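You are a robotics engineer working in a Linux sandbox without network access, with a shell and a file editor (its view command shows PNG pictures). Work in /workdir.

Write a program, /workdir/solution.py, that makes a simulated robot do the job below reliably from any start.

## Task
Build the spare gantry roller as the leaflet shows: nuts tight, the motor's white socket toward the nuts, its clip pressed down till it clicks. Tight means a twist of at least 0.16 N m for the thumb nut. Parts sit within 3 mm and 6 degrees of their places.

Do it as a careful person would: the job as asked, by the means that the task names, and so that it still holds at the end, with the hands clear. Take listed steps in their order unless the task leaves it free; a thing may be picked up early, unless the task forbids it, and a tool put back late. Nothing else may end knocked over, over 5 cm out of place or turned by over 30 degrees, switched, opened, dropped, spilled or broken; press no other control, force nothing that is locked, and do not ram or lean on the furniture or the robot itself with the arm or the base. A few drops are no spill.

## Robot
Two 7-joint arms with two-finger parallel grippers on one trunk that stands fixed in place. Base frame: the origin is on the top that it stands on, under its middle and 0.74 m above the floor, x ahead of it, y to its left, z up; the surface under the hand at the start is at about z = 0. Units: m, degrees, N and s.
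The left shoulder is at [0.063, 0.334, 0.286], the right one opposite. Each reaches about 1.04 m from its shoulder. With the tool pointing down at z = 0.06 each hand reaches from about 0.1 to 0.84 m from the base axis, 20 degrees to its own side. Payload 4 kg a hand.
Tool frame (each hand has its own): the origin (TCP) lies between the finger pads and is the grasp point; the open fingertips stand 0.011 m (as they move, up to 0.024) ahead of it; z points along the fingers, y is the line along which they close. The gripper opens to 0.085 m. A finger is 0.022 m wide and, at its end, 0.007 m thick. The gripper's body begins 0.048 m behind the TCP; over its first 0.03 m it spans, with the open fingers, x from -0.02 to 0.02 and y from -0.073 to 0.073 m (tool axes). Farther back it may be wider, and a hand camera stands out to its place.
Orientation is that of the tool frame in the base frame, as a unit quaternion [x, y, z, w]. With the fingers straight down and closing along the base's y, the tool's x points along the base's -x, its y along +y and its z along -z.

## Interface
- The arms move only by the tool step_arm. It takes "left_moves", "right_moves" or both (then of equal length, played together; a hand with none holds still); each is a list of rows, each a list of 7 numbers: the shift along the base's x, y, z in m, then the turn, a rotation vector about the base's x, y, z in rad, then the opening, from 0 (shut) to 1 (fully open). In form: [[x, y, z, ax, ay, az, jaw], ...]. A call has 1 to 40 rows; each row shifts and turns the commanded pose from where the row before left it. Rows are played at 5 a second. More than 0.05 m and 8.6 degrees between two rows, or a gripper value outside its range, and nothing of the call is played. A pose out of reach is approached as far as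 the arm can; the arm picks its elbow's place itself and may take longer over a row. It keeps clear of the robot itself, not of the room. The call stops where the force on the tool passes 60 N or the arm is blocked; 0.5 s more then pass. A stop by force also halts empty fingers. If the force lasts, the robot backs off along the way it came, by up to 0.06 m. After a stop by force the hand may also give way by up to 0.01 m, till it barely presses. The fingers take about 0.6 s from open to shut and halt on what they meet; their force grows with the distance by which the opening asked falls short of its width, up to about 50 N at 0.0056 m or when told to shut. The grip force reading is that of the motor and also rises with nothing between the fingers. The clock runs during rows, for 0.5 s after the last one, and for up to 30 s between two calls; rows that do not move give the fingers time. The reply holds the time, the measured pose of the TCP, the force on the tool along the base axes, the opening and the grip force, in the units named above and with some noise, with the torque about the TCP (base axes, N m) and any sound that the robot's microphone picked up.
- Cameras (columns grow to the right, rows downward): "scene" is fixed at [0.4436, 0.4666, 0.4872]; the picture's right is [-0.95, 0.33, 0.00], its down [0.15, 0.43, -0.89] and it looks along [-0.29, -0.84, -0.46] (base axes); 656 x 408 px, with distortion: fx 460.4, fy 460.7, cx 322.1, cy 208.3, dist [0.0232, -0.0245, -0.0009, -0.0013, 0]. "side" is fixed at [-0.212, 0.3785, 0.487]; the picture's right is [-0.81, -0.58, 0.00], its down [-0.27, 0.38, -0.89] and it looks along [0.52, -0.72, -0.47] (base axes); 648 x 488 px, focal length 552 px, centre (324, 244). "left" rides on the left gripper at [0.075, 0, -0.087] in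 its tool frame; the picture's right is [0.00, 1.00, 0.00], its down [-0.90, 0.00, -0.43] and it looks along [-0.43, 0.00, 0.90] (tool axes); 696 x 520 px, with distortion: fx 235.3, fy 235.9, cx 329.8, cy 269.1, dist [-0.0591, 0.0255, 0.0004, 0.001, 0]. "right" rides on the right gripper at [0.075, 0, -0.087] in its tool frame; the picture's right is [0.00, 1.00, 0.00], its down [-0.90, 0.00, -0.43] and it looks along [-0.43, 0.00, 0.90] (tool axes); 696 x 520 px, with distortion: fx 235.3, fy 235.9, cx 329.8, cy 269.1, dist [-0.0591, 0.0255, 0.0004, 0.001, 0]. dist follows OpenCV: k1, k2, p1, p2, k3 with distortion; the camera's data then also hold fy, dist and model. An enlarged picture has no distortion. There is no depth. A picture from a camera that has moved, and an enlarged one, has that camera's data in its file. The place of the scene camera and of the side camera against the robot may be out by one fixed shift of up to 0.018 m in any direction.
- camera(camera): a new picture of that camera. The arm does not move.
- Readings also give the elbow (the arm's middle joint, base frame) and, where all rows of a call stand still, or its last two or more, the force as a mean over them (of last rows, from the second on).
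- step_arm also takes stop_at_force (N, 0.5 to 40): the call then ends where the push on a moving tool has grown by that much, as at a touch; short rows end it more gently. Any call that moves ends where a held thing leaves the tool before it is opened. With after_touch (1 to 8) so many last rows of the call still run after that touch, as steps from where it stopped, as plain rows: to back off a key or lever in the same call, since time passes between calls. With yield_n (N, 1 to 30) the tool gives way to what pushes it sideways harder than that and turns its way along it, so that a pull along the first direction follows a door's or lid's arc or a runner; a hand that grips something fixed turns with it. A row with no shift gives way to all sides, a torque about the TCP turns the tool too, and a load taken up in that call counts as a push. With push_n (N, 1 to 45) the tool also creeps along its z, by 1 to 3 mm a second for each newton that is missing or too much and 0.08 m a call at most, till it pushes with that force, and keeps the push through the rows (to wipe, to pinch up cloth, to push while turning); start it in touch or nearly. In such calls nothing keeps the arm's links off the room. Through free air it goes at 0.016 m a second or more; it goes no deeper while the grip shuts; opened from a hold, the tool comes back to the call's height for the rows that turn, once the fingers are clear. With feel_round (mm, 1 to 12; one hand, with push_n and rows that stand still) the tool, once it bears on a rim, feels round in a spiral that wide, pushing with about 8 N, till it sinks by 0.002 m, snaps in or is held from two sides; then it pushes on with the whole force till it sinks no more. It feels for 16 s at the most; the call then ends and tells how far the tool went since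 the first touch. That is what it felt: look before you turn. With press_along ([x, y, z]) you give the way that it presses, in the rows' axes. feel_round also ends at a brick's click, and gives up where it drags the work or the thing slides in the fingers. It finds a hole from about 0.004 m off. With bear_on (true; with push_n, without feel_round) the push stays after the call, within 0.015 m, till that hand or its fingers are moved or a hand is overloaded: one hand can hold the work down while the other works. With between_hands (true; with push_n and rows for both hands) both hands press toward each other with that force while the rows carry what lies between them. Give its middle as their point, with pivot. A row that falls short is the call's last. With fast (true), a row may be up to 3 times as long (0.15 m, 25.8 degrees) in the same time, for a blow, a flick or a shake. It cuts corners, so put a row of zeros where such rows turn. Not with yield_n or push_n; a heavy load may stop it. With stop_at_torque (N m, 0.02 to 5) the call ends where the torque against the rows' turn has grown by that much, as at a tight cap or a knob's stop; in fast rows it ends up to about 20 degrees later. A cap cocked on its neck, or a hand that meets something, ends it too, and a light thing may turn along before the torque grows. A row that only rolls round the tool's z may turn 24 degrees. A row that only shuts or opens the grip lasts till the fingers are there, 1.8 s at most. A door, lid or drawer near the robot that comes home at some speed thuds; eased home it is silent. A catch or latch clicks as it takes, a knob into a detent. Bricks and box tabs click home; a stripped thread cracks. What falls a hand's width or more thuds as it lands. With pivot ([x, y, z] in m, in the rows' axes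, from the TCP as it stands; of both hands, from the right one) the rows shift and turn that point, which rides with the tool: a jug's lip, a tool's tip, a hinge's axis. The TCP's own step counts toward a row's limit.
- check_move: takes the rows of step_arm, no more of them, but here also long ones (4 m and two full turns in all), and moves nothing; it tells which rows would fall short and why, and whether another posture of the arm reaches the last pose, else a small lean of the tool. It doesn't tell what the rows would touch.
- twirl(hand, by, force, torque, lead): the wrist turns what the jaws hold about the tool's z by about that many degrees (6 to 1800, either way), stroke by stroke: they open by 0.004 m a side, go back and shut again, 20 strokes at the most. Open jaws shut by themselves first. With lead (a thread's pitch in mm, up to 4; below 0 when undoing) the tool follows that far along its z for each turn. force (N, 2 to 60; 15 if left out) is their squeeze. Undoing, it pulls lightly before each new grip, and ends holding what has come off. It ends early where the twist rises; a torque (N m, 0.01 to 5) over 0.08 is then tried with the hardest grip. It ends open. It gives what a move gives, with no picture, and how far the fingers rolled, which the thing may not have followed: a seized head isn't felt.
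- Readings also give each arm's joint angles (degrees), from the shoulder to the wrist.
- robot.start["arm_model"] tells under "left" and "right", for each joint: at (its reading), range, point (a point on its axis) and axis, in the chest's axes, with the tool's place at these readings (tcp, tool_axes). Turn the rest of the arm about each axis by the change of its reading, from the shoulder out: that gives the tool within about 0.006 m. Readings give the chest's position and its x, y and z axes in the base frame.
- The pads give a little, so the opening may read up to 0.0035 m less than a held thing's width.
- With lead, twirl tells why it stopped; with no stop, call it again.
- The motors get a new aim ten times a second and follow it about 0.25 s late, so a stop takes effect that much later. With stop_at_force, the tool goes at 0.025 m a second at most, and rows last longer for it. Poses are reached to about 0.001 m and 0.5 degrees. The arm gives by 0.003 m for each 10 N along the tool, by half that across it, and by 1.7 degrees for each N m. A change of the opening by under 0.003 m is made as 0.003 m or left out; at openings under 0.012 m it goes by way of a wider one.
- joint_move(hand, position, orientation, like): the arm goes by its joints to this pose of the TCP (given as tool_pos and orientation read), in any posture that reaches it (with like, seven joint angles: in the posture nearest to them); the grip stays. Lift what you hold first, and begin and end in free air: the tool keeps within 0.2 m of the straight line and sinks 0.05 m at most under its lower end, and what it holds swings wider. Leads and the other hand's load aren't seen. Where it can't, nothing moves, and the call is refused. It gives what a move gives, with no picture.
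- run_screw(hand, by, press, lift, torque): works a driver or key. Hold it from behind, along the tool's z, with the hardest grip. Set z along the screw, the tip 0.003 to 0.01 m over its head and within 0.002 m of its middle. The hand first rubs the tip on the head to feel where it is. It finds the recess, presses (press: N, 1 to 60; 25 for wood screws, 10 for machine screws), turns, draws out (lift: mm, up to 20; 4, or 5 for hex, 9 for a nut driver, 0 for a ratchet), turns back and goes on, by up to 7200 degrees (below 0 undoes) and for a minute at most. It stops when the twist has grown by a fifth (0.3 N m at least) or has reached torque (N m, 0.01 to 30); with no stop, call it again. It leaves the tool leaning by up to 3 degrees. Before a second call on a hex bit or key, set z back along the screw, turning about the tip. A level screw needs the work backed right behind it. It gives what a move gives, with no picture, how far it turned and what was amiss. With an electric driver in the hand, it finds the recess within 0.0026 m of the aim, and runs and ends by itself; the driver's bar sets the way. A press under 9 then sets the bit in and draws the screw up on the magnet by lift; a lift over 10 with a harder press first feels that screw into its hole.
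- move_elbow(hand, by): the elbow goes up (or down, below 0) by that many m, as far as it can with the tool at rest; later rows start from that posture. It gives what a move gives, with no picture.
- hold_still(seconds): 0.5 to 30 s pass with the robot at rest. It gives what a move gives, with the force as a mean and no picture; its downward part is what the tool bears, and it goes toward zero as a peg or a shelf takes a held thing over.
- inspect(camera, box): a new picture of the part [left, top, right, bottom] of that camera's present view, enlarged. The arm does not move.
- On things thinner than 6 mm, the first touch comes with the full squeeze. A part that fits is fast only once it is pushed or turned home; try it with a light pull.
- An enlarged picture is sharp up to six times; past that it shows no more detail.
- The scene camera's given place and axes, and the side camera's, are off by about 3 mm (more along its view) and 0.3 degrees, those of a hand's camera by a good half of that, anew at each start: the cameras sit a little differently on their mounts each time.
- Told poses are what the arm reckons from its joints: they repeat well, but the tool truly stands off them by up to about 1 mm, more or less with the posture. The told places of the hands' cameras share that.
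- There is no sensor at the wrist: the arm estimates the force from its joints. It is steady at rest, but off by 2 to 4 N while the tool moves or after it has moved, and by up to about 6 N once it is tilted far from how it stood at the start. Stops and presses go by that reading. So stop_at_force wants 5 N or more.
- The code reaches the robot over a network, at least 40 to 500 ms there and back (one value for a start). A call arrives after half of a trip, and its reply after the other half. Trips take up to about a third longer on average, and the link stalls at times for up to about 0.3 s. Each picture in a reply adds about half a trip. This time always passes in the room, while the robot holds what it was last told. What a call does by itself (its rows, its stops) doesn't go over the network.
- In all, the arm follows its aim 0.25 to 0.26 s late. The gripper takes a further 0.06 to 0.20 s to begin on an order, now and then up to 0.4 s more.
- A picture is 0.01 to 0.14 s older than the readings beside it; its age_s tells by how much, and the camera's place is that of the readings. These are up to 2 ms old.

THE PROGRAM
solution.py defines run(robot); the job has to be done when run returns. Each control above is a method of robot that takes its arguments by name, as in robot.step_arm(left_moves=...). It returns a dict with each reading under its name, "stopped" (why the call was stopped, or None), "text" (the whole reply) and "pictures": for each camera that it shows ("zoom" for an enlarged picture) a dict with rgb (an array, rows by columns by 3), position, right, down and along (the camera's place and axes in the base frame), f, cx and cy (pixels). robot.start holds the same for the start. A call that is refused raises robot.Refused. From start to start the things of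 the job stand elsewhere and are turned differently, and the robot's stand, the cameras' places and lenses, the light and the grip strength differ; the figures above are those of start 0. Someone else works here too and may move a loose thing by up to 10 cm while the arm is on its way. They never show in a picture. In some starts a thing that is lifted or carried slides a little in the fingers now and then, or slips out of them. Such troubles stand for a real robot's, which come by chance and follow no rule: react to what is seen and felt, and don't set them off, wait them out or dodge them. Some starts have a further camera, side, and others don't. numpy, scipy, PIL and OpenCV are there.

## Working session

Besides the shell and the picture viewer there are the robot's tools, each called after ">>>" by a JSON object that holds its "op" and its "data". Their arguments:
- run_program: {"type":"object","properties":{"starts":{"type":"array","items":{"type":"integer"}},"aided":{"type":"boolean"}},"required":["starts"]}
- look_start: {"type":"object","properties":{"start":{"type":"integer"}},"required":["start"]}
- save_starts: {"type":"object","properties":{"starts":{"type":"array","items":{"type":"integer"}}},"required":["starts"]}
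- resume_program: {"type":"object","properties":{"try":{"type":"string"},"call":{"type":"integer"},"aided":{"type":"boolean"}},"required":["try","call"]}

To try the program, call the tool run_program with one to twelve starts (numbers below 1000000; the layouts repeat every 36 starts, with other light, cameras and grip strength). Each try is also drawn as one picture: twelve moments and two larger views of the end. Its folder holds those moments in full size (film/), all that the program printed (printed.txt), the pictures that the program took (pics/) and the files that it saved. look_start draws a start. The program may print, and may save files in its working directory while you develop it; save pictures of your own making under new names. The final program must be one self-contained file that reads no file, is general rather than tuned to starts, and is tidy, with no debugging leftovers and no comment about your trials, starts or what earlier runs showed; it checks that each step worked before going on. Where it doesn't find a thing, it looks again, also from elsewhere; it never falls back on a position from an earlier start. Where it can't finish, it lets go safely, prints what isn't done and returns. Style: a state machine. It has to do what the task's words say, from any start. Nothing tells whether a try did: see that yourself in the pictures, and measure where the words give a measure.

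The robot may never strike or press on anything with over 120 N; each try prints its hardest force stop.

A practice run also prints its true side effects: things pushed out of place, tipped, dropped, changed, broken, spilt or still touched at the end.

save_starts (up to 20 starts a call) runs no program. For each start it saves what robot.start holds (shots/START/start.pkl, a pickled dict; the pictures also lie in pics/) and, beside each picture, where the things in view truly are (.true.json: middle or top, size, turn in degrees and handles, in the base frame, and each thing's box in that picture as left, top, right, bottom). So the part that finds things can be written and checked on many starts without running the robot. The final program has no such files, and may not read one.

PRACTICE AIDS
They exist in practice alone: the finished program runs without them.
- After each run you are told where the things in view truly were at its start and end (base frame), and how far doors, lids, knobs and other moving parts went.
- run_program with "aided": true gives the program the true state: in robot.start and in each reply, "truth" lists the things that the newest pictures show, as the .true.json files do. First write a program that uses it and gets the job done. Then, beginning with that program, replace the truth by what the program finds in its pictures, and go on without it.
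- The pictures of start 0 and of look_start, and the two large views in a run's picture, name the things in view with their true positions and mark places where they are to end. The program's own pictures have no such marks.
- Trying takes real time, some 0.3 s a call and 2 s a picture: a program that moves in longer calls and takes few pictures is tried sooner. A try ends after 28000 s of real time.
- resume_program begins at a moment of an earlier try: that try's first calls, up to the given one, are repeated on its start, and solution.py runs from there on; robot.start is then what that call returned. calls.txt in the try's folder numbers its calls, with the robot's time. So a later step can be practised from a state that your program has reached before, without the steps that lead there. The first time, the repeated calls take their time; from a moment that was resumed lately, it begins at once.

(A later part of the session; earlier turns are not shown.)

```bash
cd /workdir && cat src/f_bench.py src/g_grips.py
```

```text
# ---------------------------------------------------------------- finding things on the bench

STOCK = {PLATE: 1, MOTOR: 1, CLIP: 1, WHEEL: 3, NUT: 3, IDLER: 2, SPACER: 6}
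ROUND = (WHEEL, NUT, IDLER, SPACER)
WORK_AREA = np.array([(-0.34, -0.6), (0.38, 0.54)])     # in the jig's frame
ON_SIDE = turn("y", -90)
ON_HEAD = turn("x", 180)
RESTS = {
    PLATE: [shift(z=8.2 * MM)],
    MOTOR: [shift(z=28 * MM), shift(z=21 * MM) @ ON_SIDE @ turn("z", 180)],
    CLIP: [shift(z=9.9 * MM) @ ON_SIDE],
    WHEEL: [shift(z=7 * MM)],
    NUT: [shift(z=9 * MM)],
    IDLER: [shift(z=6 * MM)],
    SPACER: [shift(z=5 * MM)],
}
FALLEN = {
    PLATE: [],
    MOTOR: [shift(z=21 * MM) @ ON_SIDE @ turn("z", roll) for roll in (90, -90)] + [shift(z=48 * MM) @ ON_HEAD],
    CLIP: [np.eye(4)],
    WHEEL: [shift(z=17 * MM) @ ON_SIDE],
    NUT: [shift(z=13.6 * MM) @ ON_SIDE, shift(z=9 * MM) @ ON_HEAD],
    IDLER: [shift(z=9 * MM) @ ON_SIDE],
    SPACER: [shift(z=8 * MM) @ ON_SIDE],
}


def grid(low, high, spacing):
    xs, ys = (np.arange(a, b, spacing) for a, b in zip(low, high))
    return np.stack(np.broadcast_arrays(xs[:, None], ys[None, :], 0.0), -1)


def sees(view, points, blockers=()):
    result = view.inside(view.project(points)) & ((points - view.eye) @ view.pose[:3, 2] > 0)
    result[result] = ~hidden(points[result], view.eye, [*view.blockers, *blockers])
    return result


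def overlooks(view, points, blockers=()):
    """Which points the view sees steeply enough for parts to be recognised there."""
    return (norm((points - view.eye)[:, :2]) < 0.8 * view.eye[2]) & sees(view, points, blockers)


def bench_shows(view, points, blockers=()):
    """For each point: whether the view sees it, and whether bare bench shows behind it."""
    seen = sees(view, points, blockers)
    return seen, seen & (view.colours_at(view.project(points), 1)[..., TABLE] > 0.5)


def learn_bench(view, jig):
    """Takes the bench's tint from the stretch on either side of the jig."""
    cells = carry(jig, grid((-0.25, -0.5), (0.15, 0.5), 0.01)).reshape(-1, 3)
    cells = cells[sees(view, cells, JIG.placed(jig)[:1])]
    if len(cells) > 200:
        view.bench = np.median(tints(sample(view.tone(1)[0], view.project(cells)) ** 2), axis=0)


def find_jig(views):
    poses = [shift(0.35) @ turn("z", yaw) for yaw in range(-30, 31, 6)]
    fits = [fit([view], JIG, pose, leeway(10, 0.1, 0.1, 5), (8, 5, 3, 2))
            for _, pose in search(views, JIG, poses, (0.3, 0.7), 4 * MM, count=2) for view in views]
    best = max(fits, key=lambda found: found.score)
    return best.pose if best.score > 0.45 else None


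def find_leaflet(views, jig):
    """The leaflet's solid; if it does not show, one that covers all the space beyond the jig."""
    poses = [jig @ shift(0.22) @ turn("z", yaw) for yaw in range(-16, 17, 2)]
    score, pose = search(views, LEAFLET, poses, (0.12, 0.2), 4 * MM)[0]
    if score * len(views) < 0.6:
        return box(140, 460, -320, 320, 0, 290).moved(jig)
    return LEAFLET.placed(fit(views, LEAFLET, pose, leeway(4, 0.1, 0.1, 2), (6, 4, 3)).pose)[0]


def find_walls(views, jig):
    """Walls stand where the bench is seen to end, beyond the jig and to its right."""
    cells = grid((-0.3, -1.0), (0.9, 0.6), 0.006)
    bare = np.any([bench_shows(view, carry(jig, cells))[1] for view in views], axis=0)
    pieces, _ = ndimage.label(ndimage.binary_opening(bare, iterations=3))
    bench = cells[(pieces > 0) & (np.bincount(pieces.ravel())[pieces] > 250)] / MM
    far, right = bench[:, 0].max(initial=300), bench[:, 1].min(initial=-300)
    return [box(far, far + 500, -2000, 2000, 0, 2000).moved(jig), box(-1500, 1500, right - 500, right, 0, 2000).moved(jig)]


def map_clutter(views, room):
    """Points that fill whatever stands on the bench besides the known things."""
    cells = carry(room.jig, grid(*(WORK_AREA + [(0, 0), (0, 0.1)]), 0.004))
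    small = room.small_things()
    known = room.tall_things() + small

    def carve(points):
        seen, bare = np.any([bench_shows(view, points, known) for view in views], axis=0)
        return seen, ~bare

    def before_known_thing(view, points):
        behind = view.eye + (points - view.eye) * view.eye[2] / (view.eye[2] - points[:, 2:])
        return sees(view, points, known) & hidden(behind, view.eye, small, 2 * MM)

    seen, covered = carve(cells + (0, 0, 0.002))
    loose = distance_to(known + room.walls, cells.reshape(-1, 3) + (0, 0, 0.002), 0.01).reshape(seen.shape) > 0.003
    loose &= cells[..., 0] > -0.03
    footprint = ndimage.binary_opening(seen & covered & loose, np.ones((2, 2)))
    footprint = ndimage.binary_dilation(footprint, iterations=4, mask=covered & loose)
    column, points = cells[footprint], []
    for height in np.arange(0.002, 0.06, 0.005):
        column = column[carve(column + (0, 0, height))[1]]
        if height > 0.015:
            column = column[~np.any([before_known_thing(view, column + (0, 0, height)) for view in views], axis=0)]
        if not len(column):
            break
        points.append(column + (0, 0, height))
    return cKDTree(np.vstack(points)) if points else None


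def thinned(clutter, view):
    """The clutter without the points through which the view shows bare bench."""
    points = [] if clutter is None else clutter.data[~bench_shows(view, clutter.data)[1]]
    return cKDTree(points) if len(points) else None


def is_upright(pose):
    return abs(pose[2, 2]) > 0.8


def headings(shape, pose, step):
    """The turns about the vertical, so many degrees apart, that make a part look different."""
    if shape in ROUND and is_upright(pose):
        return np.arange(0, 36 if shape is NUT else 1, step)
    return np.arange(0, 360 if shape in (PLATE, MOTOR, CLIP, NUT) else 180, step)


def best_of(fits):
    return max(fits, key=lambda found: found.score)


def loose_fit(view, shape, pose, blockers, lifts, leans):
    """The best fit from starts at other heights along the line of sight, and at other leans."""
    sight = (pose[:3, 3] - view.eye) / (pose[2, 3] - view.eye[2])
    starts = [nudged(pose, np.r_[lift * MM * sight, lean * DEG, 0]) for lift in lifts for lean in leans]
    reaches = np.array([2, 1.3, 0.8, 0.5]) * shape.pitch
    best = best_of(fit([view], shape, start, leeway(8, 8, 8, 8), reaches, blockers) for start in starts)
    return fit([view], shape, best.pose, leeway(5, 5, 5, 5), (1.5, 1, 0.7), blockers)


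def pin_down(view, shape, guess, reach, blockers=()):
    """The best fit of a part that lies within reach of the guess, about as the guess has it."""
    grain = max(shape.pitch * MM / 3, view.pixel_size(guess[:3, 3]))
    if shape in ROUND and is_upright(guess):
        yaws = headings(shape, guess, 6)
    else:
        quarters = (0, 90, 180, 270) if shape is MOTOR and is_upright(guess) else (0,)
        yaws = [quarter + yaw for quarter in quarters for yaw in (-6, -3, 0, 3, 6)]
    poses = [nudged(guess, np.array([0, 0, 0, 0, 0, yaw * DEG])) for yaw in yaws]
    pose = search([view], shape, poses, reach, grain, blockers)[0][1]
    if shape is PLATE:
        return loose_fit(view, shape, pose, blockers, (0, 11), np.vstack([(0, 0), circle(10, count=5)]))
    return fit([view], shape, pose, leeway(3, 1.5, 0.6, 6), np.array([2, 1.2, 0.7]) * grain / MM, blockers)


def recognise(view, shapes, room, fallen=False, level=0.0):
    """The parts of these shapes that the view shows lying loose: on the bench, or at a level on the jig."""
    cells = carry(room.jig, grid((-0.09, -0.09), (0.1, 0.1), 0.02) if level else grid(*WORK_AREA, 0.02)).reshape(-1, 3)
    cells = cells[sees(view, cells + (0, 0, level))] + (0, 0, level)
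    if not len(cells):
        return []
    middle, reach = (cells.min(0) + cells.max(0)) / 2, np.ptp(cells[:, :2], axis=0) / 2 + 0.01
    blockers = [solid for part in room.parts if part.seated or part.shape not in shapes for solid in part.solids()]
    barred = room.tall_things() + room.walls + JIG.placed(room.jig) + blockers
    parts = []
    for shape in shapes:
        for rest in RESTS[shape] + FALLEN[shape] * fallen:
            poses = [shift(*middle) @ turn("z", yaw) @ rest for yaw in headings(shape, rest, 12)]
            grain = (1 if shape in ROUND else 2) * MM
            for score, pose in search([view], shape, poses, reach, grain, blockers, STOCK[shape] + 2):
                if score > 0.3 and distance_to(barred, pose[None, :3, 3], 0.01)[0] > 0:
                    found = pin_down(view, shape, pose, 4 * grain, blockers)
                    part = Part(shape, found.pose, found.score)
                    part.score -= 0.15 * sum(ghost.shape is shape and overlap(ghost, part) for ghost in room.ghosts)
                    if part.score > 0.4:
                        parts = merged(parts, part)
        if shape not in (IDLER, SPACER):
            blockers = blockers + [solid for part in parts if part.shape is shape for solid in part.solids()]
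    return parts


def overlap(part, other):
    middles = [np.mean([solid.middle for solid in each.solids()], axis=0) for each in (part, other)]
    reach = max(min(solid.radius for solid in each.shape.solids[:1]) for each in (part, other))
    return norm((middles[0] - middles[1])[:2]) < min(0.9 * reach, 0.03)


def merged(parts, new):
    """The list with the new sighting added, unless a better one stands in the same place."""
    rivals = [part for part in parts if overlap(part, new)]
    if any(part.seated or part.score >= new.score for part in rivals):
        return parts
    return [part for part in parts if part not in rivals] + [new]


# ---------------------------------------------------------------- grips and the leaflet's steps

@dataclass(eq=False)
class Grip:
    pose: np.ndarray    # the tool in the part's frame
    width: float
    opening: float      # the gap on the way in and out
    pitch: float
    cost: float
    drop: float         # how far over its seat a ring is let go, where the fingers reach below it


def grip(width, tips, yaw=0, pitch=0, cost=0.0, spare=12, drop=0):
    """The fingertips' middle is at tips (mm); the tool leans by pitch about the closing line."""
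    pose = turn("z", yaw) @ shift(*np.array(tips) * MM) @ turn("y", pitch) @ POINT_DOWN @ shift(z=-fingertip(width * MM))
    return Grip(pose, width * MM, (width + spare) * MM, pitch, cost, drop * MM)


def leaning_grips(width, lowest, yaws=(0,), pitches=(0, 15, 30, 45), spare=12):
    """Grips that bring the fingers' lowest corner down to one height, close to the part's axis."""
    grips = []
    for yaw, pitch in itertools.product(yaws, sorted({*pitches, *(-pitch for pitch in pitches)})):
        sine, cosine = np.sin(pitch * DEG), np.cos(pitch * DEG)
        x = np.sign(pitch) * (np.interp(abs(pitch), (15, 45), (5, 1.5)) - 11 * abs(cosine))
        grips.append(grip(width, (x, 0, lowest + np.sign(cosine) * 11 * abs(sine)), yaw, pitch, spare=spare))
    return grips


def edge_grips(width, lowest):
    """Grips with the fingers' edges and little room to spare, for a part that lies close to something."""
    return [grip(width, (x, 0, lowest), cost=12, spare=7) for x in (7, -7)]


def rolled_ring_grips(radius, half_height):
    """Grips at 45 degrees for a ring that lies on its side."""
    x = min(radius - 9.3, 4)
    z = x - half_height + 0.5
    return [grip(2 * radius, (-side * x, 0, z), 0, side * 45, 10, drop=max(9.5 - half_height - z, 0)) for side in (1, -1)]


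def bridge_grips():
    """Grips on the bridge alone, to shift a lying clip that can't be taken across its legs."""
    return [replace(hold, pose=shift(z=(CLIP_TOP - 2) * MM) @ inverse(ON_SIDE) @ hold.pose, cost=12)
            for hold in leaning_grips(4, -3, (90, 270), spare=16)]


GRIPS = {
    SPACER: leaning_grips(16, -3.3) + edge_grips(16, -3.3) + rolled_ring_grips(8, 3.5),
    IDLER: leaning_grips(18, -4.5) + edge_grips(18, -4.5) + rolled_ring_grips(9, 6),
    WHEEL: leaning_grips(34, -5.5) + edge_grips(34, -3) + rolled_ring_grips(17, 7),
    NUT: [grip(28, (0, 0, 3))] + leaning_grips(28, -5, pitches=(15, 30, 45)) + edge_grips(28, 0)
    + leaning_grips(28, 7, pitches=(135,)),
    PLATE: leaning_grips(8, 2, (0, 180), spare=16),
    MOTOR: [grip(42, (0, 0, 21 if abs(pitch) < 90 else 27), yaw, pitch, spare=20)
            for yaw in (0, 180) for pitch in range(-135, 136, 15)]
    + [grip(42, (np.sign(pitch) * 10, 0, 20), yaw, pitch, 5, 24) for yaw in (90, 270) for pitch in (45, -45)],
    CLIP: [grip(49.3, (0, 0, 38), 0, 0, spare=14)] + bridge_grips()
    + [grip(49.3, (-side * depth, 0, z), 0, side * pitch, spare=14) for side in (1, -1)
       for pitch, depth, z in ((45, 0, 38), (65, 3, 36), (90, 6, 36), (115, 3, 40), (135, 0, 44))],
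}


def seats(places, height):
    return [shift(x * MM, y * MM, height * MM) for x, y in places]


STEPS = [
    (IDLER, seats(PINS, 37)),
    (SPACER, seats(BOLTS, 21)),
    (WHEEL, seats(BOLTS, 33)),
    (SPACER, seats(BOLTS, 45)),
    (PLATE, seats([(0, 0)], PLATE_TOP)),
    (NUT, seats(BOLTS, PLATE_TOP + 9)),
    (MOTOR, seats([(SEAT_X, 0)], PLATE_TOP)),
    (CLIP, seats([(SEAT_X, 0)], PLATE_TOP)),
]


def twins(shape, pose):
    """The poses in which the part looks and works just the same."""
    if shape in ROUND and is_upright(pose):
        return [pose @ turn("z", yaw) for yaw in range(0, 360, 15)]
    turned = [pose, pose @ turn("z", 180)] if shape in (*ROUND, CLIP) else [pose]
    return turned + [twin @ ON_HEAD for twin in turned if shape in (WHEEL, IDLER, SPACER)]


def lowest_point(shape, pose):
    return min(solid.corners[:, 2].min() for solid in shape.placed(pose))


def lean_of(tool):
    return np.arccos(np.clip(-tool[2, 2], -1, 1)) / DEG


@dataclass
class Plan:
    part: Part
    hand: Hand
    grip: Grip
    pick: Reach
    place: Reach
    cost: float
    to_seat: bool


class Tactics:
    """Works out which hand takes a part in which grip, so that it can also be set down.

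    One of these serves for one decision, since it remembers what it has worked out.
    """

    def __init__(self, planner, hand_costs):
        self.room, self.planner, self.hand_costs = planner.room, planner, hand_costs
        self.known_tools, self.known_reaches = {}, {}

    def tools(self, part, pose, hold, rise, slanting):
        """(cost, tool, hover) for each way that the fingers can get at the part in this pose."""
        clearance = self.room.gauge(part)
        balls = np.vstack([gripper(round(gap / MM))[1][::2] for gap in (hold.opening, hold.width)] + [WRIST_BALLS])
        found = []
        for tool in (twin @ hold.pose for twin in twins(part.shape, pose)):
            if lean_of(tool) < STEEPEST:
                hovers = [(0, shift(z=rise) @ tool)] + [(2, tool @ shift(z=-rise))] * bool(slanting and lean_of(tool) > 8)
                cost, hover = min(((extra + self.planner.hand_cost(clearance, tool, hover, balls), hover)
                                   for extra, hover in hovers), key=lambda option: option[0])
                cost += sum(15 for failed in part.tried if (abs(step_between(failed, tool)) < leeway(15, 15, 12, 25)).all())
                found.append((cost, tool, hover))
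        return [option for option in found if np.isfinite(option[0])]

    def reaches(self, hand, part, pose, hold, picking):
        """The ways in which a hand can take the part from a pose, or bring it there."""
        on_jig = norm((pose - self.room.jig)[:2, 3]) < 0.09
        key = (part, pose.tobytes(), hold, picking)
        if key not in self.known_tools:
            top = max([BOLT_TIP * MM] + [solid.corners[:, 2].max() for solid in self.room.seated_things()])
            if on_jig and not picking:
                pose = shift(z=hold.drop) @ pose
            rise = top + 0.02 - lowest_point(part.shape, pose) if on_jig else 0.075
            self.known_tools[key] = self.tools(part, pose, hold, rise, not on_jig)
        if (hand, key) not in self.known_reaches:
            found = [self.planner.reach(hand, self.room.gauge(part), tool, hover, cost) for cost, tool, hover in self.known_tools[key]]
            self.known_reaches[hand, key] = [reach for reach in found if reach]
            if part.shape is NUT and on_jig:
                for reach in self.known_reaches[hand, key]:
                    reach.cost += max(abs(reach.joints[6]) - 50, 0) / 6
        return self.known_reaches[hand, key]

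    def transfer(self, part, start, goal, grips, to_seat):
        """The cheapest plan that takes the part from start (None: it is in the hand) to goal, or None."""
        ranked = []
        for hold in grips:
            leans = [min(lean_of(twin @ hold.pose) for twin in twins(part.shape, pose)) for pose in (start, goal) if pose is not None]
            if max(leans) < STEEPEST:
                ranked += [(hold.cost + 0.15 * sum(leans) + cost, hand, hold) for hand, cost in self.hand_costs.items()]
        best, bound = None, np.inf
        for base, hand, hold in sorted(ranked, key=lambda option: option[0]):
            if base > bound:
                break
            picks = [Reach(hand.pose, hand.pose, hand.joints, 0)] if start is None else self.reaches(hand, part, start, hold, True)
            for pick, place in itertools.product(picks, self.reaches(hand, part, goal, hold, False) if picks else ()):
                moving = 0.6 * travel_time(hand.joints, pick.joints) + 0.6 * travel_time(pick.joints, place.joints)
                cost = base + pick.cost + place.cost + moving
                if best is None or cost < best.cost:
                    best, bound = Plan(part, hand, hold, pick, place, cost, to_seat), cost - min(place.cost, 10) - 3
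        return best

    def direct(self, part, start, seat):
        """A nut goes to its bolt only in the upright grip, in which it can be turned."""
        return self.transfer(part, start, seat, GRIPS[part.shape][:1 if part.shape is NUT else None], True)

    def free_spots(self, part):
        """A few bare places on the bench that both arms reach with ease, near the jig and near the part."""
        cells = carry(self.room.jig, grid((-0.12, -0.4), (0.18, 0.45), 0.02)).reshape(-1, 3)
        free = self.room.gauge(part, cap=0.1)(cells[:, None] + (0, 0, 0.008), np.zeros(1))
        costs = norm(cells - part.pose[:3, 3]) + norm(cells - self.room.jig[:3, 3]) - 12 * free
        for hand in self.planner.hands:
            costs += 6 * np.maximum(0, abs(norm((cells - hand.arm.shoulder)[:, :2]) - 0.47) - 0.19)
        costs[free < norm(part.shape.rims[:, :2]).max() + 0.01] = np.inf
        spots = []
        while len(spots) < 3 and np.isfinite(costs.min()):
            spots.append(cells[costs.argmin()])
            costs[norm(cells - spots[-1]) < 0.12] = np.inf
        return spots

    def detour(self, part, start, seat, grips):
        """A plan that puts the part down where it is easier to take to its seat, or None."""
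        shape, stations = part.shape, []
        rests = RESTS[shape] + [rest for rest in FALLEN[shape] if part.pose[2, 2] < -0.5 < rest[2, 2]]
        for spot, rest in itertools.product(self.free_spots(part), rests):
            for yaw in headings(shape, rest, 45):
                pose = shift(*spot) @ turn("z", yaw) @ rest
                onward = self.direct(part, pose, seat)
                uncertain = (80 if rest[2, 2] > part.pose[2, 2] + 0.5 else 120) + self.planner.dice.uniform(0, 20)
                stations.append((onward.cost if onward else uncertain, pose))
        plans = []
        for cost, pose in sorted(stations, key=lambda station: station[0]):
            plan = self.transfer(part, start, pose, grips, False)
            if plan:
                plan.cost += cost + 15
                plans.append(plan)
            if len(plans) == 4:
                break
        return min(plans, key=lambda plan: plan.cost, default=None)

    def choose(self, parts, seat):
        """The plan for the first of the parts that is easy to take, else the best there is, or None."""
        plans = []
        for part in parts:
            plans += filter(None, [self.direct(part, part.pose, seat)])
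            if plans and plans[-1].cost - plans[-1].place.cost < 12:
                break
        if min((plan.cost for plan in plans), default=np.inf) > 55:
            plans += filter(None, (self.detour(part, part.pose, seat, GRIPS[part.shape]) for part in parts[:3]))
        return min(plans, key=lambda plan: plan.cost, default=None)
```

```bash
cd /workdir && cat src/h_lookout.py src/e_planning.py
```

```text
# ---------------------------------------------------------------- looking with the hands' cameras

class Lookout:
    """Takes the cameras to where they are needed, and keeps the room's list of parts up to date."""

    def __init__(self, planner):
        self.room, self.planner, self.hands = planner.room, planner, planner.hands
        self.overviews, self.stations = [], []

    def picture(self, hand, points=None, window=None):
        idle = self.planner.other(hand)
        window = window if points is None else hand.window(points)
        return hand.picture(window, self.room.tall_things() + idle.arm.solids(idle.joints))

    def close_look(self, hand, shape, pose, margin):
        corners = np.vstack([solid.corners for solid in shape.placed(pose)])
        return self.picture(hand, (corners[:, None] + margin * STAR).reshape(-1, 3))

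    def take_up(self, hand, gap=FULL_GAP):
        """Makes the hand the working one."""
        self.planner.working = hand
        if not hand.calibrated:
            self.calibrate(hand)
        if abs(hand.gap - gap) > 0.003:
            hand.set_gap(gap)

    def calibrate(self, hand):
        """Finds how the hand's camera really sits, from looks at the board with only the wrist turned."""
        room, arm, sightings = self.room, hand.arm, []
        corners = carry(room.jig, raised(rectangle(-0.092, 0.096, -0.095, 0.095), 0.012))
        blockers = room.seated_things() + BASE.placed(room.jig)
        bearing = np.arctan2(*(room.jig[:3, 3] - arm.shoulder)[1::-1]) / DEG
        options = [(abs(lean) + 100 * abs(x), hand, room.jig @ shift(x) @ turn("z", bearing) @ turn("y", lean) @ shift(z=0.2)
                    @ turn("z", yaw) @ POINT_DOWN) for x in (0, -0.02) for lean in (0, 8, -8, -16) for yaw in range(0, 360, 30)]
        posture = self.planner.quickest(options)[1].joints
        for roll in np.sign(posture[6] or 1) * np.array([115, 0, -115, -60, 60]):
            joints = np.r_[posture[:6], roll]
            tool = arm.tool_pose(joints)
            if room.gauge()(*arm.balls(joints, WRIST_BALLS))[0] < 0.01:
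                continue
            self.planner.travel(hand, Reach(tool, tool, joints, 0))
            hand.settle()
            view = self.picture(hand, corners)
            guess = search([view], JIG, [room.jig], 0.025, 1.5 * MM, room.seated_things())[0][1]
            found = fit([view], BOARD, guess, leeway(5, 5, 1.5, 2), (4, 2.5, 1.5, 1, 0.6), blockers)
            if found.support > 0.5:
                sightings.append((view.pose, inverse(view.pose) @ found.pose))
            if len(sightings) == 3:
                break
        else:
            raise Trouble(f"the {hand.name} camera does not make out the jig")

        def misfit(values):
            mount, jig = nudged(np.eye(4), values[:6]), nudged(room.jig, values[6:])
            errors = [step_between(jig, told @ mount @ seen) / leeway(0.2, 0.4, 0.12, 0.1) for told, seen in sightings]
            return np.concatenate([*errors, values / np.r_[leeway(2, 3, 0.2, 0.2), leeway(30, 1, 0.4, 5)]])

        values = least_squares(misfit, np.zeros(12), x_scale=MM).x
        hand.camera, hand.calibrated = hand.camera @ nudged(np.eye(4), values[:6]), True
        room.jig = nudged(room.jig, values[6:] * (1, 1, 0, 0, 0, 1))

    def bench_cells(self, spacing):
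        cells = carry(self.room.jig, grid(*WORK_AREA, spacing)).reshape(-1, 3)
        return cells[distance_to(self.room.tall_things() + self.room.walls, cells + (0, 0, 0.005), 0.02) > 0.005]

    def station(self, cells, weights, height):
        """The hand and the reach from which the camera shows most of the weighted cells."""
        options, tall = [], self.room.tall_things()
        for place in carry(self.room.jig, grid((-0.2, -0.42), (0.21, 0.43), 0.1)).reshape(-1, 3):
            for yaw in range(0, 360, 45):
                pose = shift(*place[:2], height) @ turn("z", yaw) @ POINT_DOWN
                view = self.hands[0].viewpoint(pose)
                view.blockers = [solid.moved(pose) for solid in gripper(85)[0][4:7] + gripper(85)[0][-4:]]
                repeats = sum(norm(view.eye - eye) < 0.08 for eye in self.stations[-6:])
                options.append((weights[overlooks(view, cells, tall)].sum() / (1 + repeats), pose))
        most = max(gain for gain, _ in options)
        return self.planner.quickest([(40 * (1 - gain / most) + self.planner.change_cost(hand), hand, pose)
                              for gain, pose in options for hand in self.hands], tries=30)

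    def look_around(self, cells, weights, shapes, height=0.35, fallen=False):
        """Looks for parts from one more place, and lowers the weights of the cells that it has seen."""
        hand, reach = self.station(cells, weights, height)
        self.take_up(hand)
        self.planner.travel(hand, reach)
        whole = self.picture(hand)
        learn_bench(whole, self.room.jig)
        hand.first_view.bench = whole.bench
        self.overviews.append(whole)
        self.stations.append(whole.eye)
        half = whole.size / 6
        middles = np.stack(np.meshgrid(*np.linspace(half, whole.size - half, 13).T), -1).reshape(-1, 2)
        covers = (abs(whole.project(cells) - middles[:, None]) < 0.85 * half).all(2) & overlooks(whole, cells)
        least_gain = 0.3 * (covers @ weights).max()
        plate_on = any(part.seated and part.shape is PLATE for part in self.room.parts)
        for _ in range(4):
            best = (covers @ weights).argmax()
            if covers[best] @ weights <= least_gain:
                break
            view = self.picture(hand, window=np.r_[middles[best] - half, middles[best] + half])
            self.overviews.append(view)
            for level in [0, 0.014, PLATE_TOP * MM][:1 + fallen * (1 + plate_on)]:
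                for part in recognise(view, shapes, self.room, fallen, level):
                    self.room.parts = merged(self.room.parts, part)
            weights[covers[best]] *= 0.1
            self.room.clutter = thinned(self.room.clutter, view)

    def locate(self, hand, part):
        """A loose part's fit from close by; it may lie higher than was thought, or lean."""
        view = self.close_look(hand, part.shape, part.pose, 0.012)
        blockers = self.room.small_things(part)
        found = pin_down(view, part.shape, part.pose, 0.008, blockers)
        if found.support < 0.65 or lowest_point(part.shape, part.pose) > 0.004:
            other = loose_fit(view, part.shape, found.pose, blockers, (-5, 0, 5, 12), np.vstack([(0, 0), circle(18, count=5)]))
            if other.score > found.score + 0.05 and lowest_point(part.shape, other.pose) > -2 * MM:
                found = other
        if part.shape in ROUND:
            found.pose = despun(found.pose, part.pose)
        return found

    def in_fingers(self, hand, shape, in_hand):
        """The held part's fit in the tool's frame; it may have slid or turned between the pads."""
        view = self.close_look(hand, shape, hand.pose @ in_hand, 0.008)
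        view.pose, view.blockers = hand.camera, hand.solids(np.eye(4))
        play = np.array([4 * MM, 0.2 * MM, 4 * MM, 0.6 * DEG, 8 * DEG, (6 if shape is NUT else 0.4) * DEG])
        spins = [turn("z", yaw) for yaw in (headings(NUT, np.eye(4), 9) if shape is NUT else [0])]
        slides = [shift(x * MM, 0, z * MM) @ shift(z=0.015) @ turn("y", lean) @ shift(z=-0.015)
                  for x, z, lean in itertools.product((-3.5, 0, 3.5), (-2, 1, 6), (-8, 0, 8))]

        def merit(found):
            change = step_between(in_hand, found.pose)
            return found.score - norm(np.r_[change[:3] / MM, change[4] / DEG]) / 70

        rough = [fit([view], shape, slide @ in_hand @ spin, play, (2.5, 1.5, 1)) for slide, spin in zip(slides, itertools.cycle(spins))]
        starts = [in_hand] + [found.pose for found in sorted(rough, key=merit)[-3:]]
        found = max((fit([view], shape, start @ spin, play, (1.2, 0.8, 0.6, 0.4)) for start in starts for spin in spins), key=merit)
        if shape in ROUND:
            found.pose = despun(found.pose, in_hand)
        return found

    def jig_from(self, hand, held):
        """The jig's pose as the hand's camera has it from here, by the base or by the plate on it."""
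        plate = next((part for part in self.room.parts if part.seated and part.shape is PLATE), None)
        shape, offset = (BASE, np.eye(4)) if plate is None else (PLATE, shift(z=PLATE_TOP * MM))
        others = [solid for part in self.room.parts if part.seated and part is not plate for solid in part.solids()]
        view = self.close_look(hand, shape, self.room.jig @ offset, 0.004)
        found = fit([view], shape, self.room.jig @ offset, leeway(2, 1.5, 0.6, 0.6), (2.5, 1.5, 1, 0.6, 0.4), others + held)
        return found.pose @ inverse(offset) if found.support > 0.4 else self.room.jig

    def shows_seated(self, hand, part, seat):
        view, blockers = self.close_look(hand, part.shape, seat, 0.01), self.room.small_things(part)
        starts = [(seat, 0.003)] + [(shift(*offset * MM) @ seat, 0.001) for offset in circle(2, count=6)]
        fits = (pin_down(view, part.shape, start, reach, blockers) for start, reach in starts)
        bounds = leeway(4, 4, 3, 360 if part.shape in ROUND else 6)
        return any(found.score > 0.5 and (abs(step_between(seat, found.pose)) < bounds).all() for found in fits)

    def on_bolt(self, hand, nut, seat):
        """How far over its seat the nut shows on the bolt, or None."""
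        view, blockers = self.close_look(hand, NUT, seat, 0.015), self.room.small_things(nut)
        found = best_of(pin_down(view, NUT, shift(z=rise * MM) @ seat, 0.002, blockers) for rise in range(0, 10, 2))
        return (found.pose - seat)[2, 3] if found.score > 0.5 and norm((found.pose - seat)[:2, 3]) < 0.004 else None

    def on_seat(self, hand, part, seat):
        """Whether a picture shows the part sitting on the seat: from here, or else from other sides."""
        for _ in range(2):
            if self.shows_seated(hand, part, seat):
                return True
            poses = [shift(*seat[:2, 3], 0.17) @ turn("z", yaw) @ POINT_DOWN for yaw in range(0, 360, 30)]
            self.planner.travel(*self.planner.quickest([(0, hand, pose) for pose in poses if pose[:3, 0] @ hand.pose[:3, 0] < 0.3]))
            hand.settle()
        return self.shows_seated(hand, part, seat)


# ---------------------------------------------------------------- the room and the ways through it

MAST = [prism(circle(53, count=12), 0, 42), prism(circle(47, count=12), 42, 88), box(-112, 73, -28, 28, 85, 115),
        Solid(np.vstack([raised(rectangle(-10, 28, -16, 16), 110), raised(rectangle(-230, -180, -16, 16), 900)]) * MM)]
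SHOULDER = Solid(np.vstack([raised(circle(radius, count=12), z) for radius, z in ((58, 235), (64, 241), (64, 332), (58, 338))]) * MM)
ARM_BASES = [solid.moved(shift(0.06, y)) for y in (0.33, -0.33)
             for solid in (prism(circle(47, count=12), 0, 235), SHOULDER, box(-58, -30, -25, 25, 0, 100))]
NEXT_WORKPLACE = box(170, 600, 560, 1300, 0, 300)
STEEPEST = 52    # degrees that the tool may lean from upright
SWEEP = 125      # degrees that it may roll to either side while it turns a nut


@dataclass(eq=False)
class Part:
    shape: Shape
    pose: np.ndarray
    score: float = 1.0
    seated: bool = False
    tried: list = field(default_factory=list)    # poses of the tool that have failed with it

    def solids(self):
        return self.shape.placed(self.pose)


class Room:
    """What the arms must keep clear of."""

    def __init__(self):
        self.jig = None
        self.furniture, self.walls, self.parts = [], [], []
        self.ghosts = []    # sightings that came to nothing
        self.clutter = None

    def tall_things(self):
        return MAST + ARM_BASES + self.furniture

    def seated_things(self):
        return [solid for part in self.parts if part.seated for solid in part.solids()]

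    def small_things(self, without=None):
        solids = [] if self.jig is None else JIG.placed(self.jig)
        return solids + [solid for part in self.parts if part is not without for solid in part.solids()]

    def gauge(self, without=None, extra=(), cap=0.04):
        """A function that gives the least clearance in each row of a set of balls."""
        tall, small = self.tall_things() + self.walls + list(extra), self.small_things(without)

        def clearance(centres, radii):
            points, sizes = centres.reshape(-1, 3), np.broadcast_to(radii, centres.shape[:-1]).ravel()
            free = distance_to(tall, points, cap + radii.max()) - sizes - 0.003
            low = np.flatnonzero(points[:, 2] - sizes < 0.125 + cap)
            if len(low):
                reach = cap + sizes[low].max()
                near = distance_to(small, points[low], reach)
                if self.clutter is not None:
                    near = np.minimum(near, self.clutter.query(points[low], distance_upper_bound=reach)[0] - 0.002)
                free[low] = np.minimum(free[low], near - sizes[low])
            return np.minimum(free, cap).reshape(centres.shape[:-1]).min(-1)

        return clearance


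@dataclass
class Reach:
    """A way to bring the tool to a pose: by the joints to the hover, then straight on."""
    tool: np.ndarray
    hover: np.ndarray
    joints: np.ndarray
    cost: float


def travel_time(start, end):
    return abs(np.asarray(end) - start).max(-1) / 20 + abs(np.asarray(end) - start).sum(-1) / 200


def outline_balls(shape, pose):
    points = np.vstack([shape.rims[::3, :3], *(solid.corners[::2] for solid in shape.solids)])
    return raised(carry(pose, points), 0)


class Planner:
    """Chooses postures and routes, and keeps the idle arm out of the way. Costs are in seconds."""

    def __init__(self, room, hands):
        self.room, self.hands = room, hands
        self.dice = np.random.default_rng(0)
        self.working = hands[1]

    def other(self, hand):
        return next(other for other in self.hands if other is not hand)

    def change_cost(self, hand):
        return 6 * (hand is not self.working) + 10 * (not hand.calibrated)

    def hand_cost(self, clearance, tool, hover, balls):
        """The cost of the tool's straight way from the hover; infinite where it would touch."""
        way = hover[:3, 3] - tool[:3, 3]
        centres = carry(tool, balls[:, :3])
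        if (centres[:, 2] - balls[:, 3] * 1.1).min() < 0.5 * MM:
            return np.inf
        free = clearance(centres + np.array([0, 0.15, 0.35, 0.65, 1])[:, None, None] * way, balls[:, 3]).min()
        return np.inf if free < 0.7 * MM else 6 * max(0.0, 1 - free / 0.012) + 25 * max(0.0, 1 - free / 0.004) ** 2

    def reach(self, hand, clearance, tool, hover, cost=0.0):
        """The arm's best posture for a straight way between hover and tool, or None."""
        arm = hand.arm
        low, swivel = arm.postures(tool)
        if not len(low):
            return None
        high, reached = arm.solve(low, hover)
        slack = np.minimum(arm.slack(low), arm.slack(high))
        free = clearance(*arm.balls(np.vstack([low, high]), WRIST_BALLS[3:7])).reshape(2, -1).min(0)
        costs = swivel / 25 + np.maximum(0, 14 - slack) ** 2 / 12 + 12 * (1 - free / 0.04) ** 2
        costs[~reached | (slack < 1.5) | (free < 0.002)] = np.inf
        best = (costs + 0.3 * travel_time(hand.joints, high)).argmin()
        return Reach(tool, hover, high[best], cost + costs[best]) if np.isfinite(costs[best]) else None

    def quickest(self, options, rise=0.0, tries=12):
        """Of (cost, hand, tool) options, the best hand and reach; the tool comes down by rise from a free place."""
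        clearance, balls, found = self.room.gauge(), gripper(85)[1], []
        for cost, hand, tool in sorted(options, key=lambda option: option[0]):
            hover = shift(z=rise) @ tool
            if clearance(carry(hover, balls[None, :, :3]), balls[:, 3])[0] > 0.02:
                reach = self.reach(hand, clearance, tool, hover, cost + self.dice.uniform(0, 1))
                if reach:
                    found.append((reach.cost + travel_time(hand.joints, reach.joints), hand, reach))
            if len(found) == tries:
                break
        if not found:
            raise Trouble("no arm can get there")
        return min(found, key=lambda option: option[0])[1:]

    def roll_range(self, hand, nut, tool, gap):
        """How far the open hand may roll back and onward from the tool's pose, in degrees."""
        arm, idle = hand.arm, self.other(hand)
        clearance = self.room.gauge(nut, idle.arm.solids(idle.joints))
        middle = arm.rolled(hand.joints, tool, np.linspace(spin_to(tool, hand.pose), 0, 15))[-1]
        ends = []
        for rolls in (np.arange(0, -SWEEP - 1, -5), np.arange(0, SWEEP + 1, 5)):
            postures = arm.rolled(middle, tool, rolls)
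            free = ((arm.slack(postures, (8, 8, 8, 0, 8, 4, 8)) > 0) & (clearance(*arm.balls(postures, WRIST_BALLS)) > 0.008)
                    & (clearance(*arm.balls(postures, gripper(round(gap / MM))[1])) > 0.7 * MM))
            ends.append(rolls[1:][np.logical_and.accumulate(free[1:])].tolist())
        return min(ends[0], default=0), max(ends[1], default=0)

    def passable(self, hand, clearance, balls, start, end):
        """Whether the joints' straight way is one the robot takes, and clear of everything."""
        places = hand.arm.chain(np.linspace(start, end, 12))[0][:, 7]
        line = unit(places[-1] - places[0])
        along = np.clip((places - places[0]) @ line, 0, norm(places[-1] - places[0]))
        if norm(places - places[0] - np.outer(along, line)).max() > 0.18:
            return False
        if places[:, 2].min() < places[[0, -1], 2].min() - 0.04:
            return False
        count = int(max(norm(np.diff(places, axis=0)).sum() / 0.012, abs(end - start).max() / 6)) + 3
        centres, radii = hand.arm.balls(np.linspace(start, end, count), balls)
        free = np.minimum(clearance(centres, radii), (centres[..., 2] - radii).min(1))
        steps = np.arange(count)
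        wanted = np.minimum(free[0] + 0.002 * steps, free[-1] + 0.002 * steps[::-1]) - 0.002
        return bool((free >= np.minimum(wanted, 0.012)).all())

    def route(self, hand, goal, clearance, balls, roundabout=False):
        """Postures that lead from the present one to the goal, or None."""
        arm, start = hand.arm, hand.joints

        def passable(a, b):
            return self.passable(hand, clearance, balls, a, b)

        def lifted(joints, rise):
            above, reached = arm.solve(joints[None], shift(z=rise) @ arm.tool_pose(joints))
            return [above[0]] if reached[0] and arm.slack(above[0]) > 2 else []

        if not roundabout and passable(start, goal):
            return [goal]
        outward, inward = [[start]], [[goal]]
        for rise in (0.04, 0.1, 0.18):
            outward += [[start, via] for via in lifted(start, rise) if passable(start, via)]
            inward += [[via, goal] for via in lifted(goal, rise) if passable(via, goal)]
            for out, back in sorted(itertools.product(outward, inward), key=lambda pair: len(pair[0] + pair[1])):
                if not roundabout and len(out + back) > 2 and passable(out[-1], back[0]):
                    return out[1:] + back
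        scatter = self.dice.normal(size=(800, 7)) * self.dice.uniform(5, 35, (800, 1))
        vias = start + self.dice.uniform(0.1, 0.9, (800, 1)) * (goal - start) + scatter
        vias = vias[arm.slack(vias) > 4]
        vias = vias[(arm.chain(vias)[0][:, 7, 2] > 0.15) & (clearance(*arm.balls(vias, balls[::4])) > 0.025)]
        for via in vias[np.argsort(travel_time(start, vias) + travel_time(goal, vias) + self.dice.uniform(0, 2, len(vias)))][:80]:
            outward.sort(key=lambda out: len(out) + travel_time(out[-1], via))
            inward.sort(key=lambda back: len(back) + travel_time(back[0], via))
            out = next((out + [via] for out in outward[:4] if passable(out[-1], via)), None)
            back = next(([via] + back for back in inward[:4] if passable(via, back[0])), None)
            if out and back:
                return out[1:] + back[1:]
            outward += filter(None, [out])
            inward += filter(None, [back])
        return None

    def stride(self, hand, joints, pose=None, splits=3):
        """One move by the joints; where the robot refuses it, the same way in two halves."""
        try:
            hand.swing(hand.arm.tool_pose(joints) if pose is None else pose, joints)
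        except Refusal:
            if not splits:
                raise
            self.stride(hand, (hand.joints + joints) / 2, None, splits - 1)
            self.stride(hand, joints, pose, splits - 1)

    def follow(self, hand, route, last_pose=None):
        for joints in route[:-1]:
            self.stride(hand, joints)
        self.stride(hand, route[-1], last_pose)

    def make_way(self, idle, busy, postures, margin):
        """Parks the idle arm where the busy one, in all those postures, stays a margin off."""
        centres, radii = busy.arm.balls(postures, gripper(85)[1][::12])
        swept = cKDTree(centres.reshape(-1, 3))
        balls = gripper(85)[1]

        def room_left(joints):
            own, sizes = idle.arm.balls(joints, balls[::12])
            return (swept.query(own[:, 1:])[0] - sizes[1:]).min(1) - radii.max()

        if room_left(idle.joints)[0] > margin:
            return
        spread = self.dice.uniform(0.3, 1.3, (1500, 1)) * (45, 35, 20, 30, 15, 20, 0)
        spots = idle.joints + self.dice.normal(size=(1500, 7)) * spread
        places = idle.arm.chain(spots)[0]
        spots = spots[(idle.arm.slack(spots) > 12) & (places[:, 3:, 2].min(1) > 0.3) & (places[:, 3:, 0].min(1) > -0.1)]
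        spots = spots[self.room.gauge(cap=0.06)(*idle.arm.balls(spots, balls[::12])) > 0.04]
        costs = travel_time(idle.joints, spots) - 60 * np.minimum(room_left(spots), margin + 0.12)
        clearance = self.room.gauge(extra=busy.arm.solids(busy.joints))
        for spot in spots[np.argsort(costs)][:8]:
            route = self.route(idle, spot, clearance, balls)
            if route:
                self.follow(idle, route)
                return

    def back_away(self, hand, clearance, balls):
        """A short straight move into the freest space above the hand."""
        arm, start, ways = hand.arm, hand.joints, 0.07 * STAR[STAR[:, 2] > 0.1]
        ends = np.vstack([arm.solve(start[None], shift(*way) @ hand.order)[0] for way in ways])
        free = np.array([clearance(*arm.balls(start + share * (ends - start), balls)) for share in (0.15, 0.4, 0.7, 1)])
        merit = np.where((free.min(0) > 0) & (arm.slack(ends) > 2), free.sum(0) + 0.1 * ways[:, 2], -1)
        if merit.max() > 0:
            hand.move((shift(*ways[merit.argmax()]) @ hand.order, 0.02))

    def travel(self, hand, reach, load=None, in_hand=None, later=()):
        """Brings the hand to the reach's hover; load is the part that it holds, at in_hand."""
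        balls = gripper(round(hand.gap / MM))[1]
        if load is not None:
            balls = np.vstack([balls, outline_balls(load.shape, in_hand)])
        idle = self.other(hand)
        low = hand.arm.solve(reach.joints[None], reach.tool)[0]
        stops = [hand.joints, reach.joints, low[0], *later]
        postures = np.vstack([np.linspace(a, b, 8) for a, b in zip(stops, stops[1:])])
        for attempt in range(3):
            with contextlib.suppress(Refusal):
                self.make_way(idle, hand, postures, (0.02, 0.07, 0.12)[attempt])
            clearance = self.room.gauge(load, idle.arm.solids(idle.joints))
            route = self.route(hand, reach.joints, clearance, balls, roundabout=attempt == 2)
            with contextlib.suppress(Refusal):
                if route:
                    return self.follow(hand, route, reach.hover)
            if hand.pose[2, 3] < 0.25:
                self.back_away(hand, clearance, balls)
        raise Trouble(f"no clear route for the {hand.name} arm")
```

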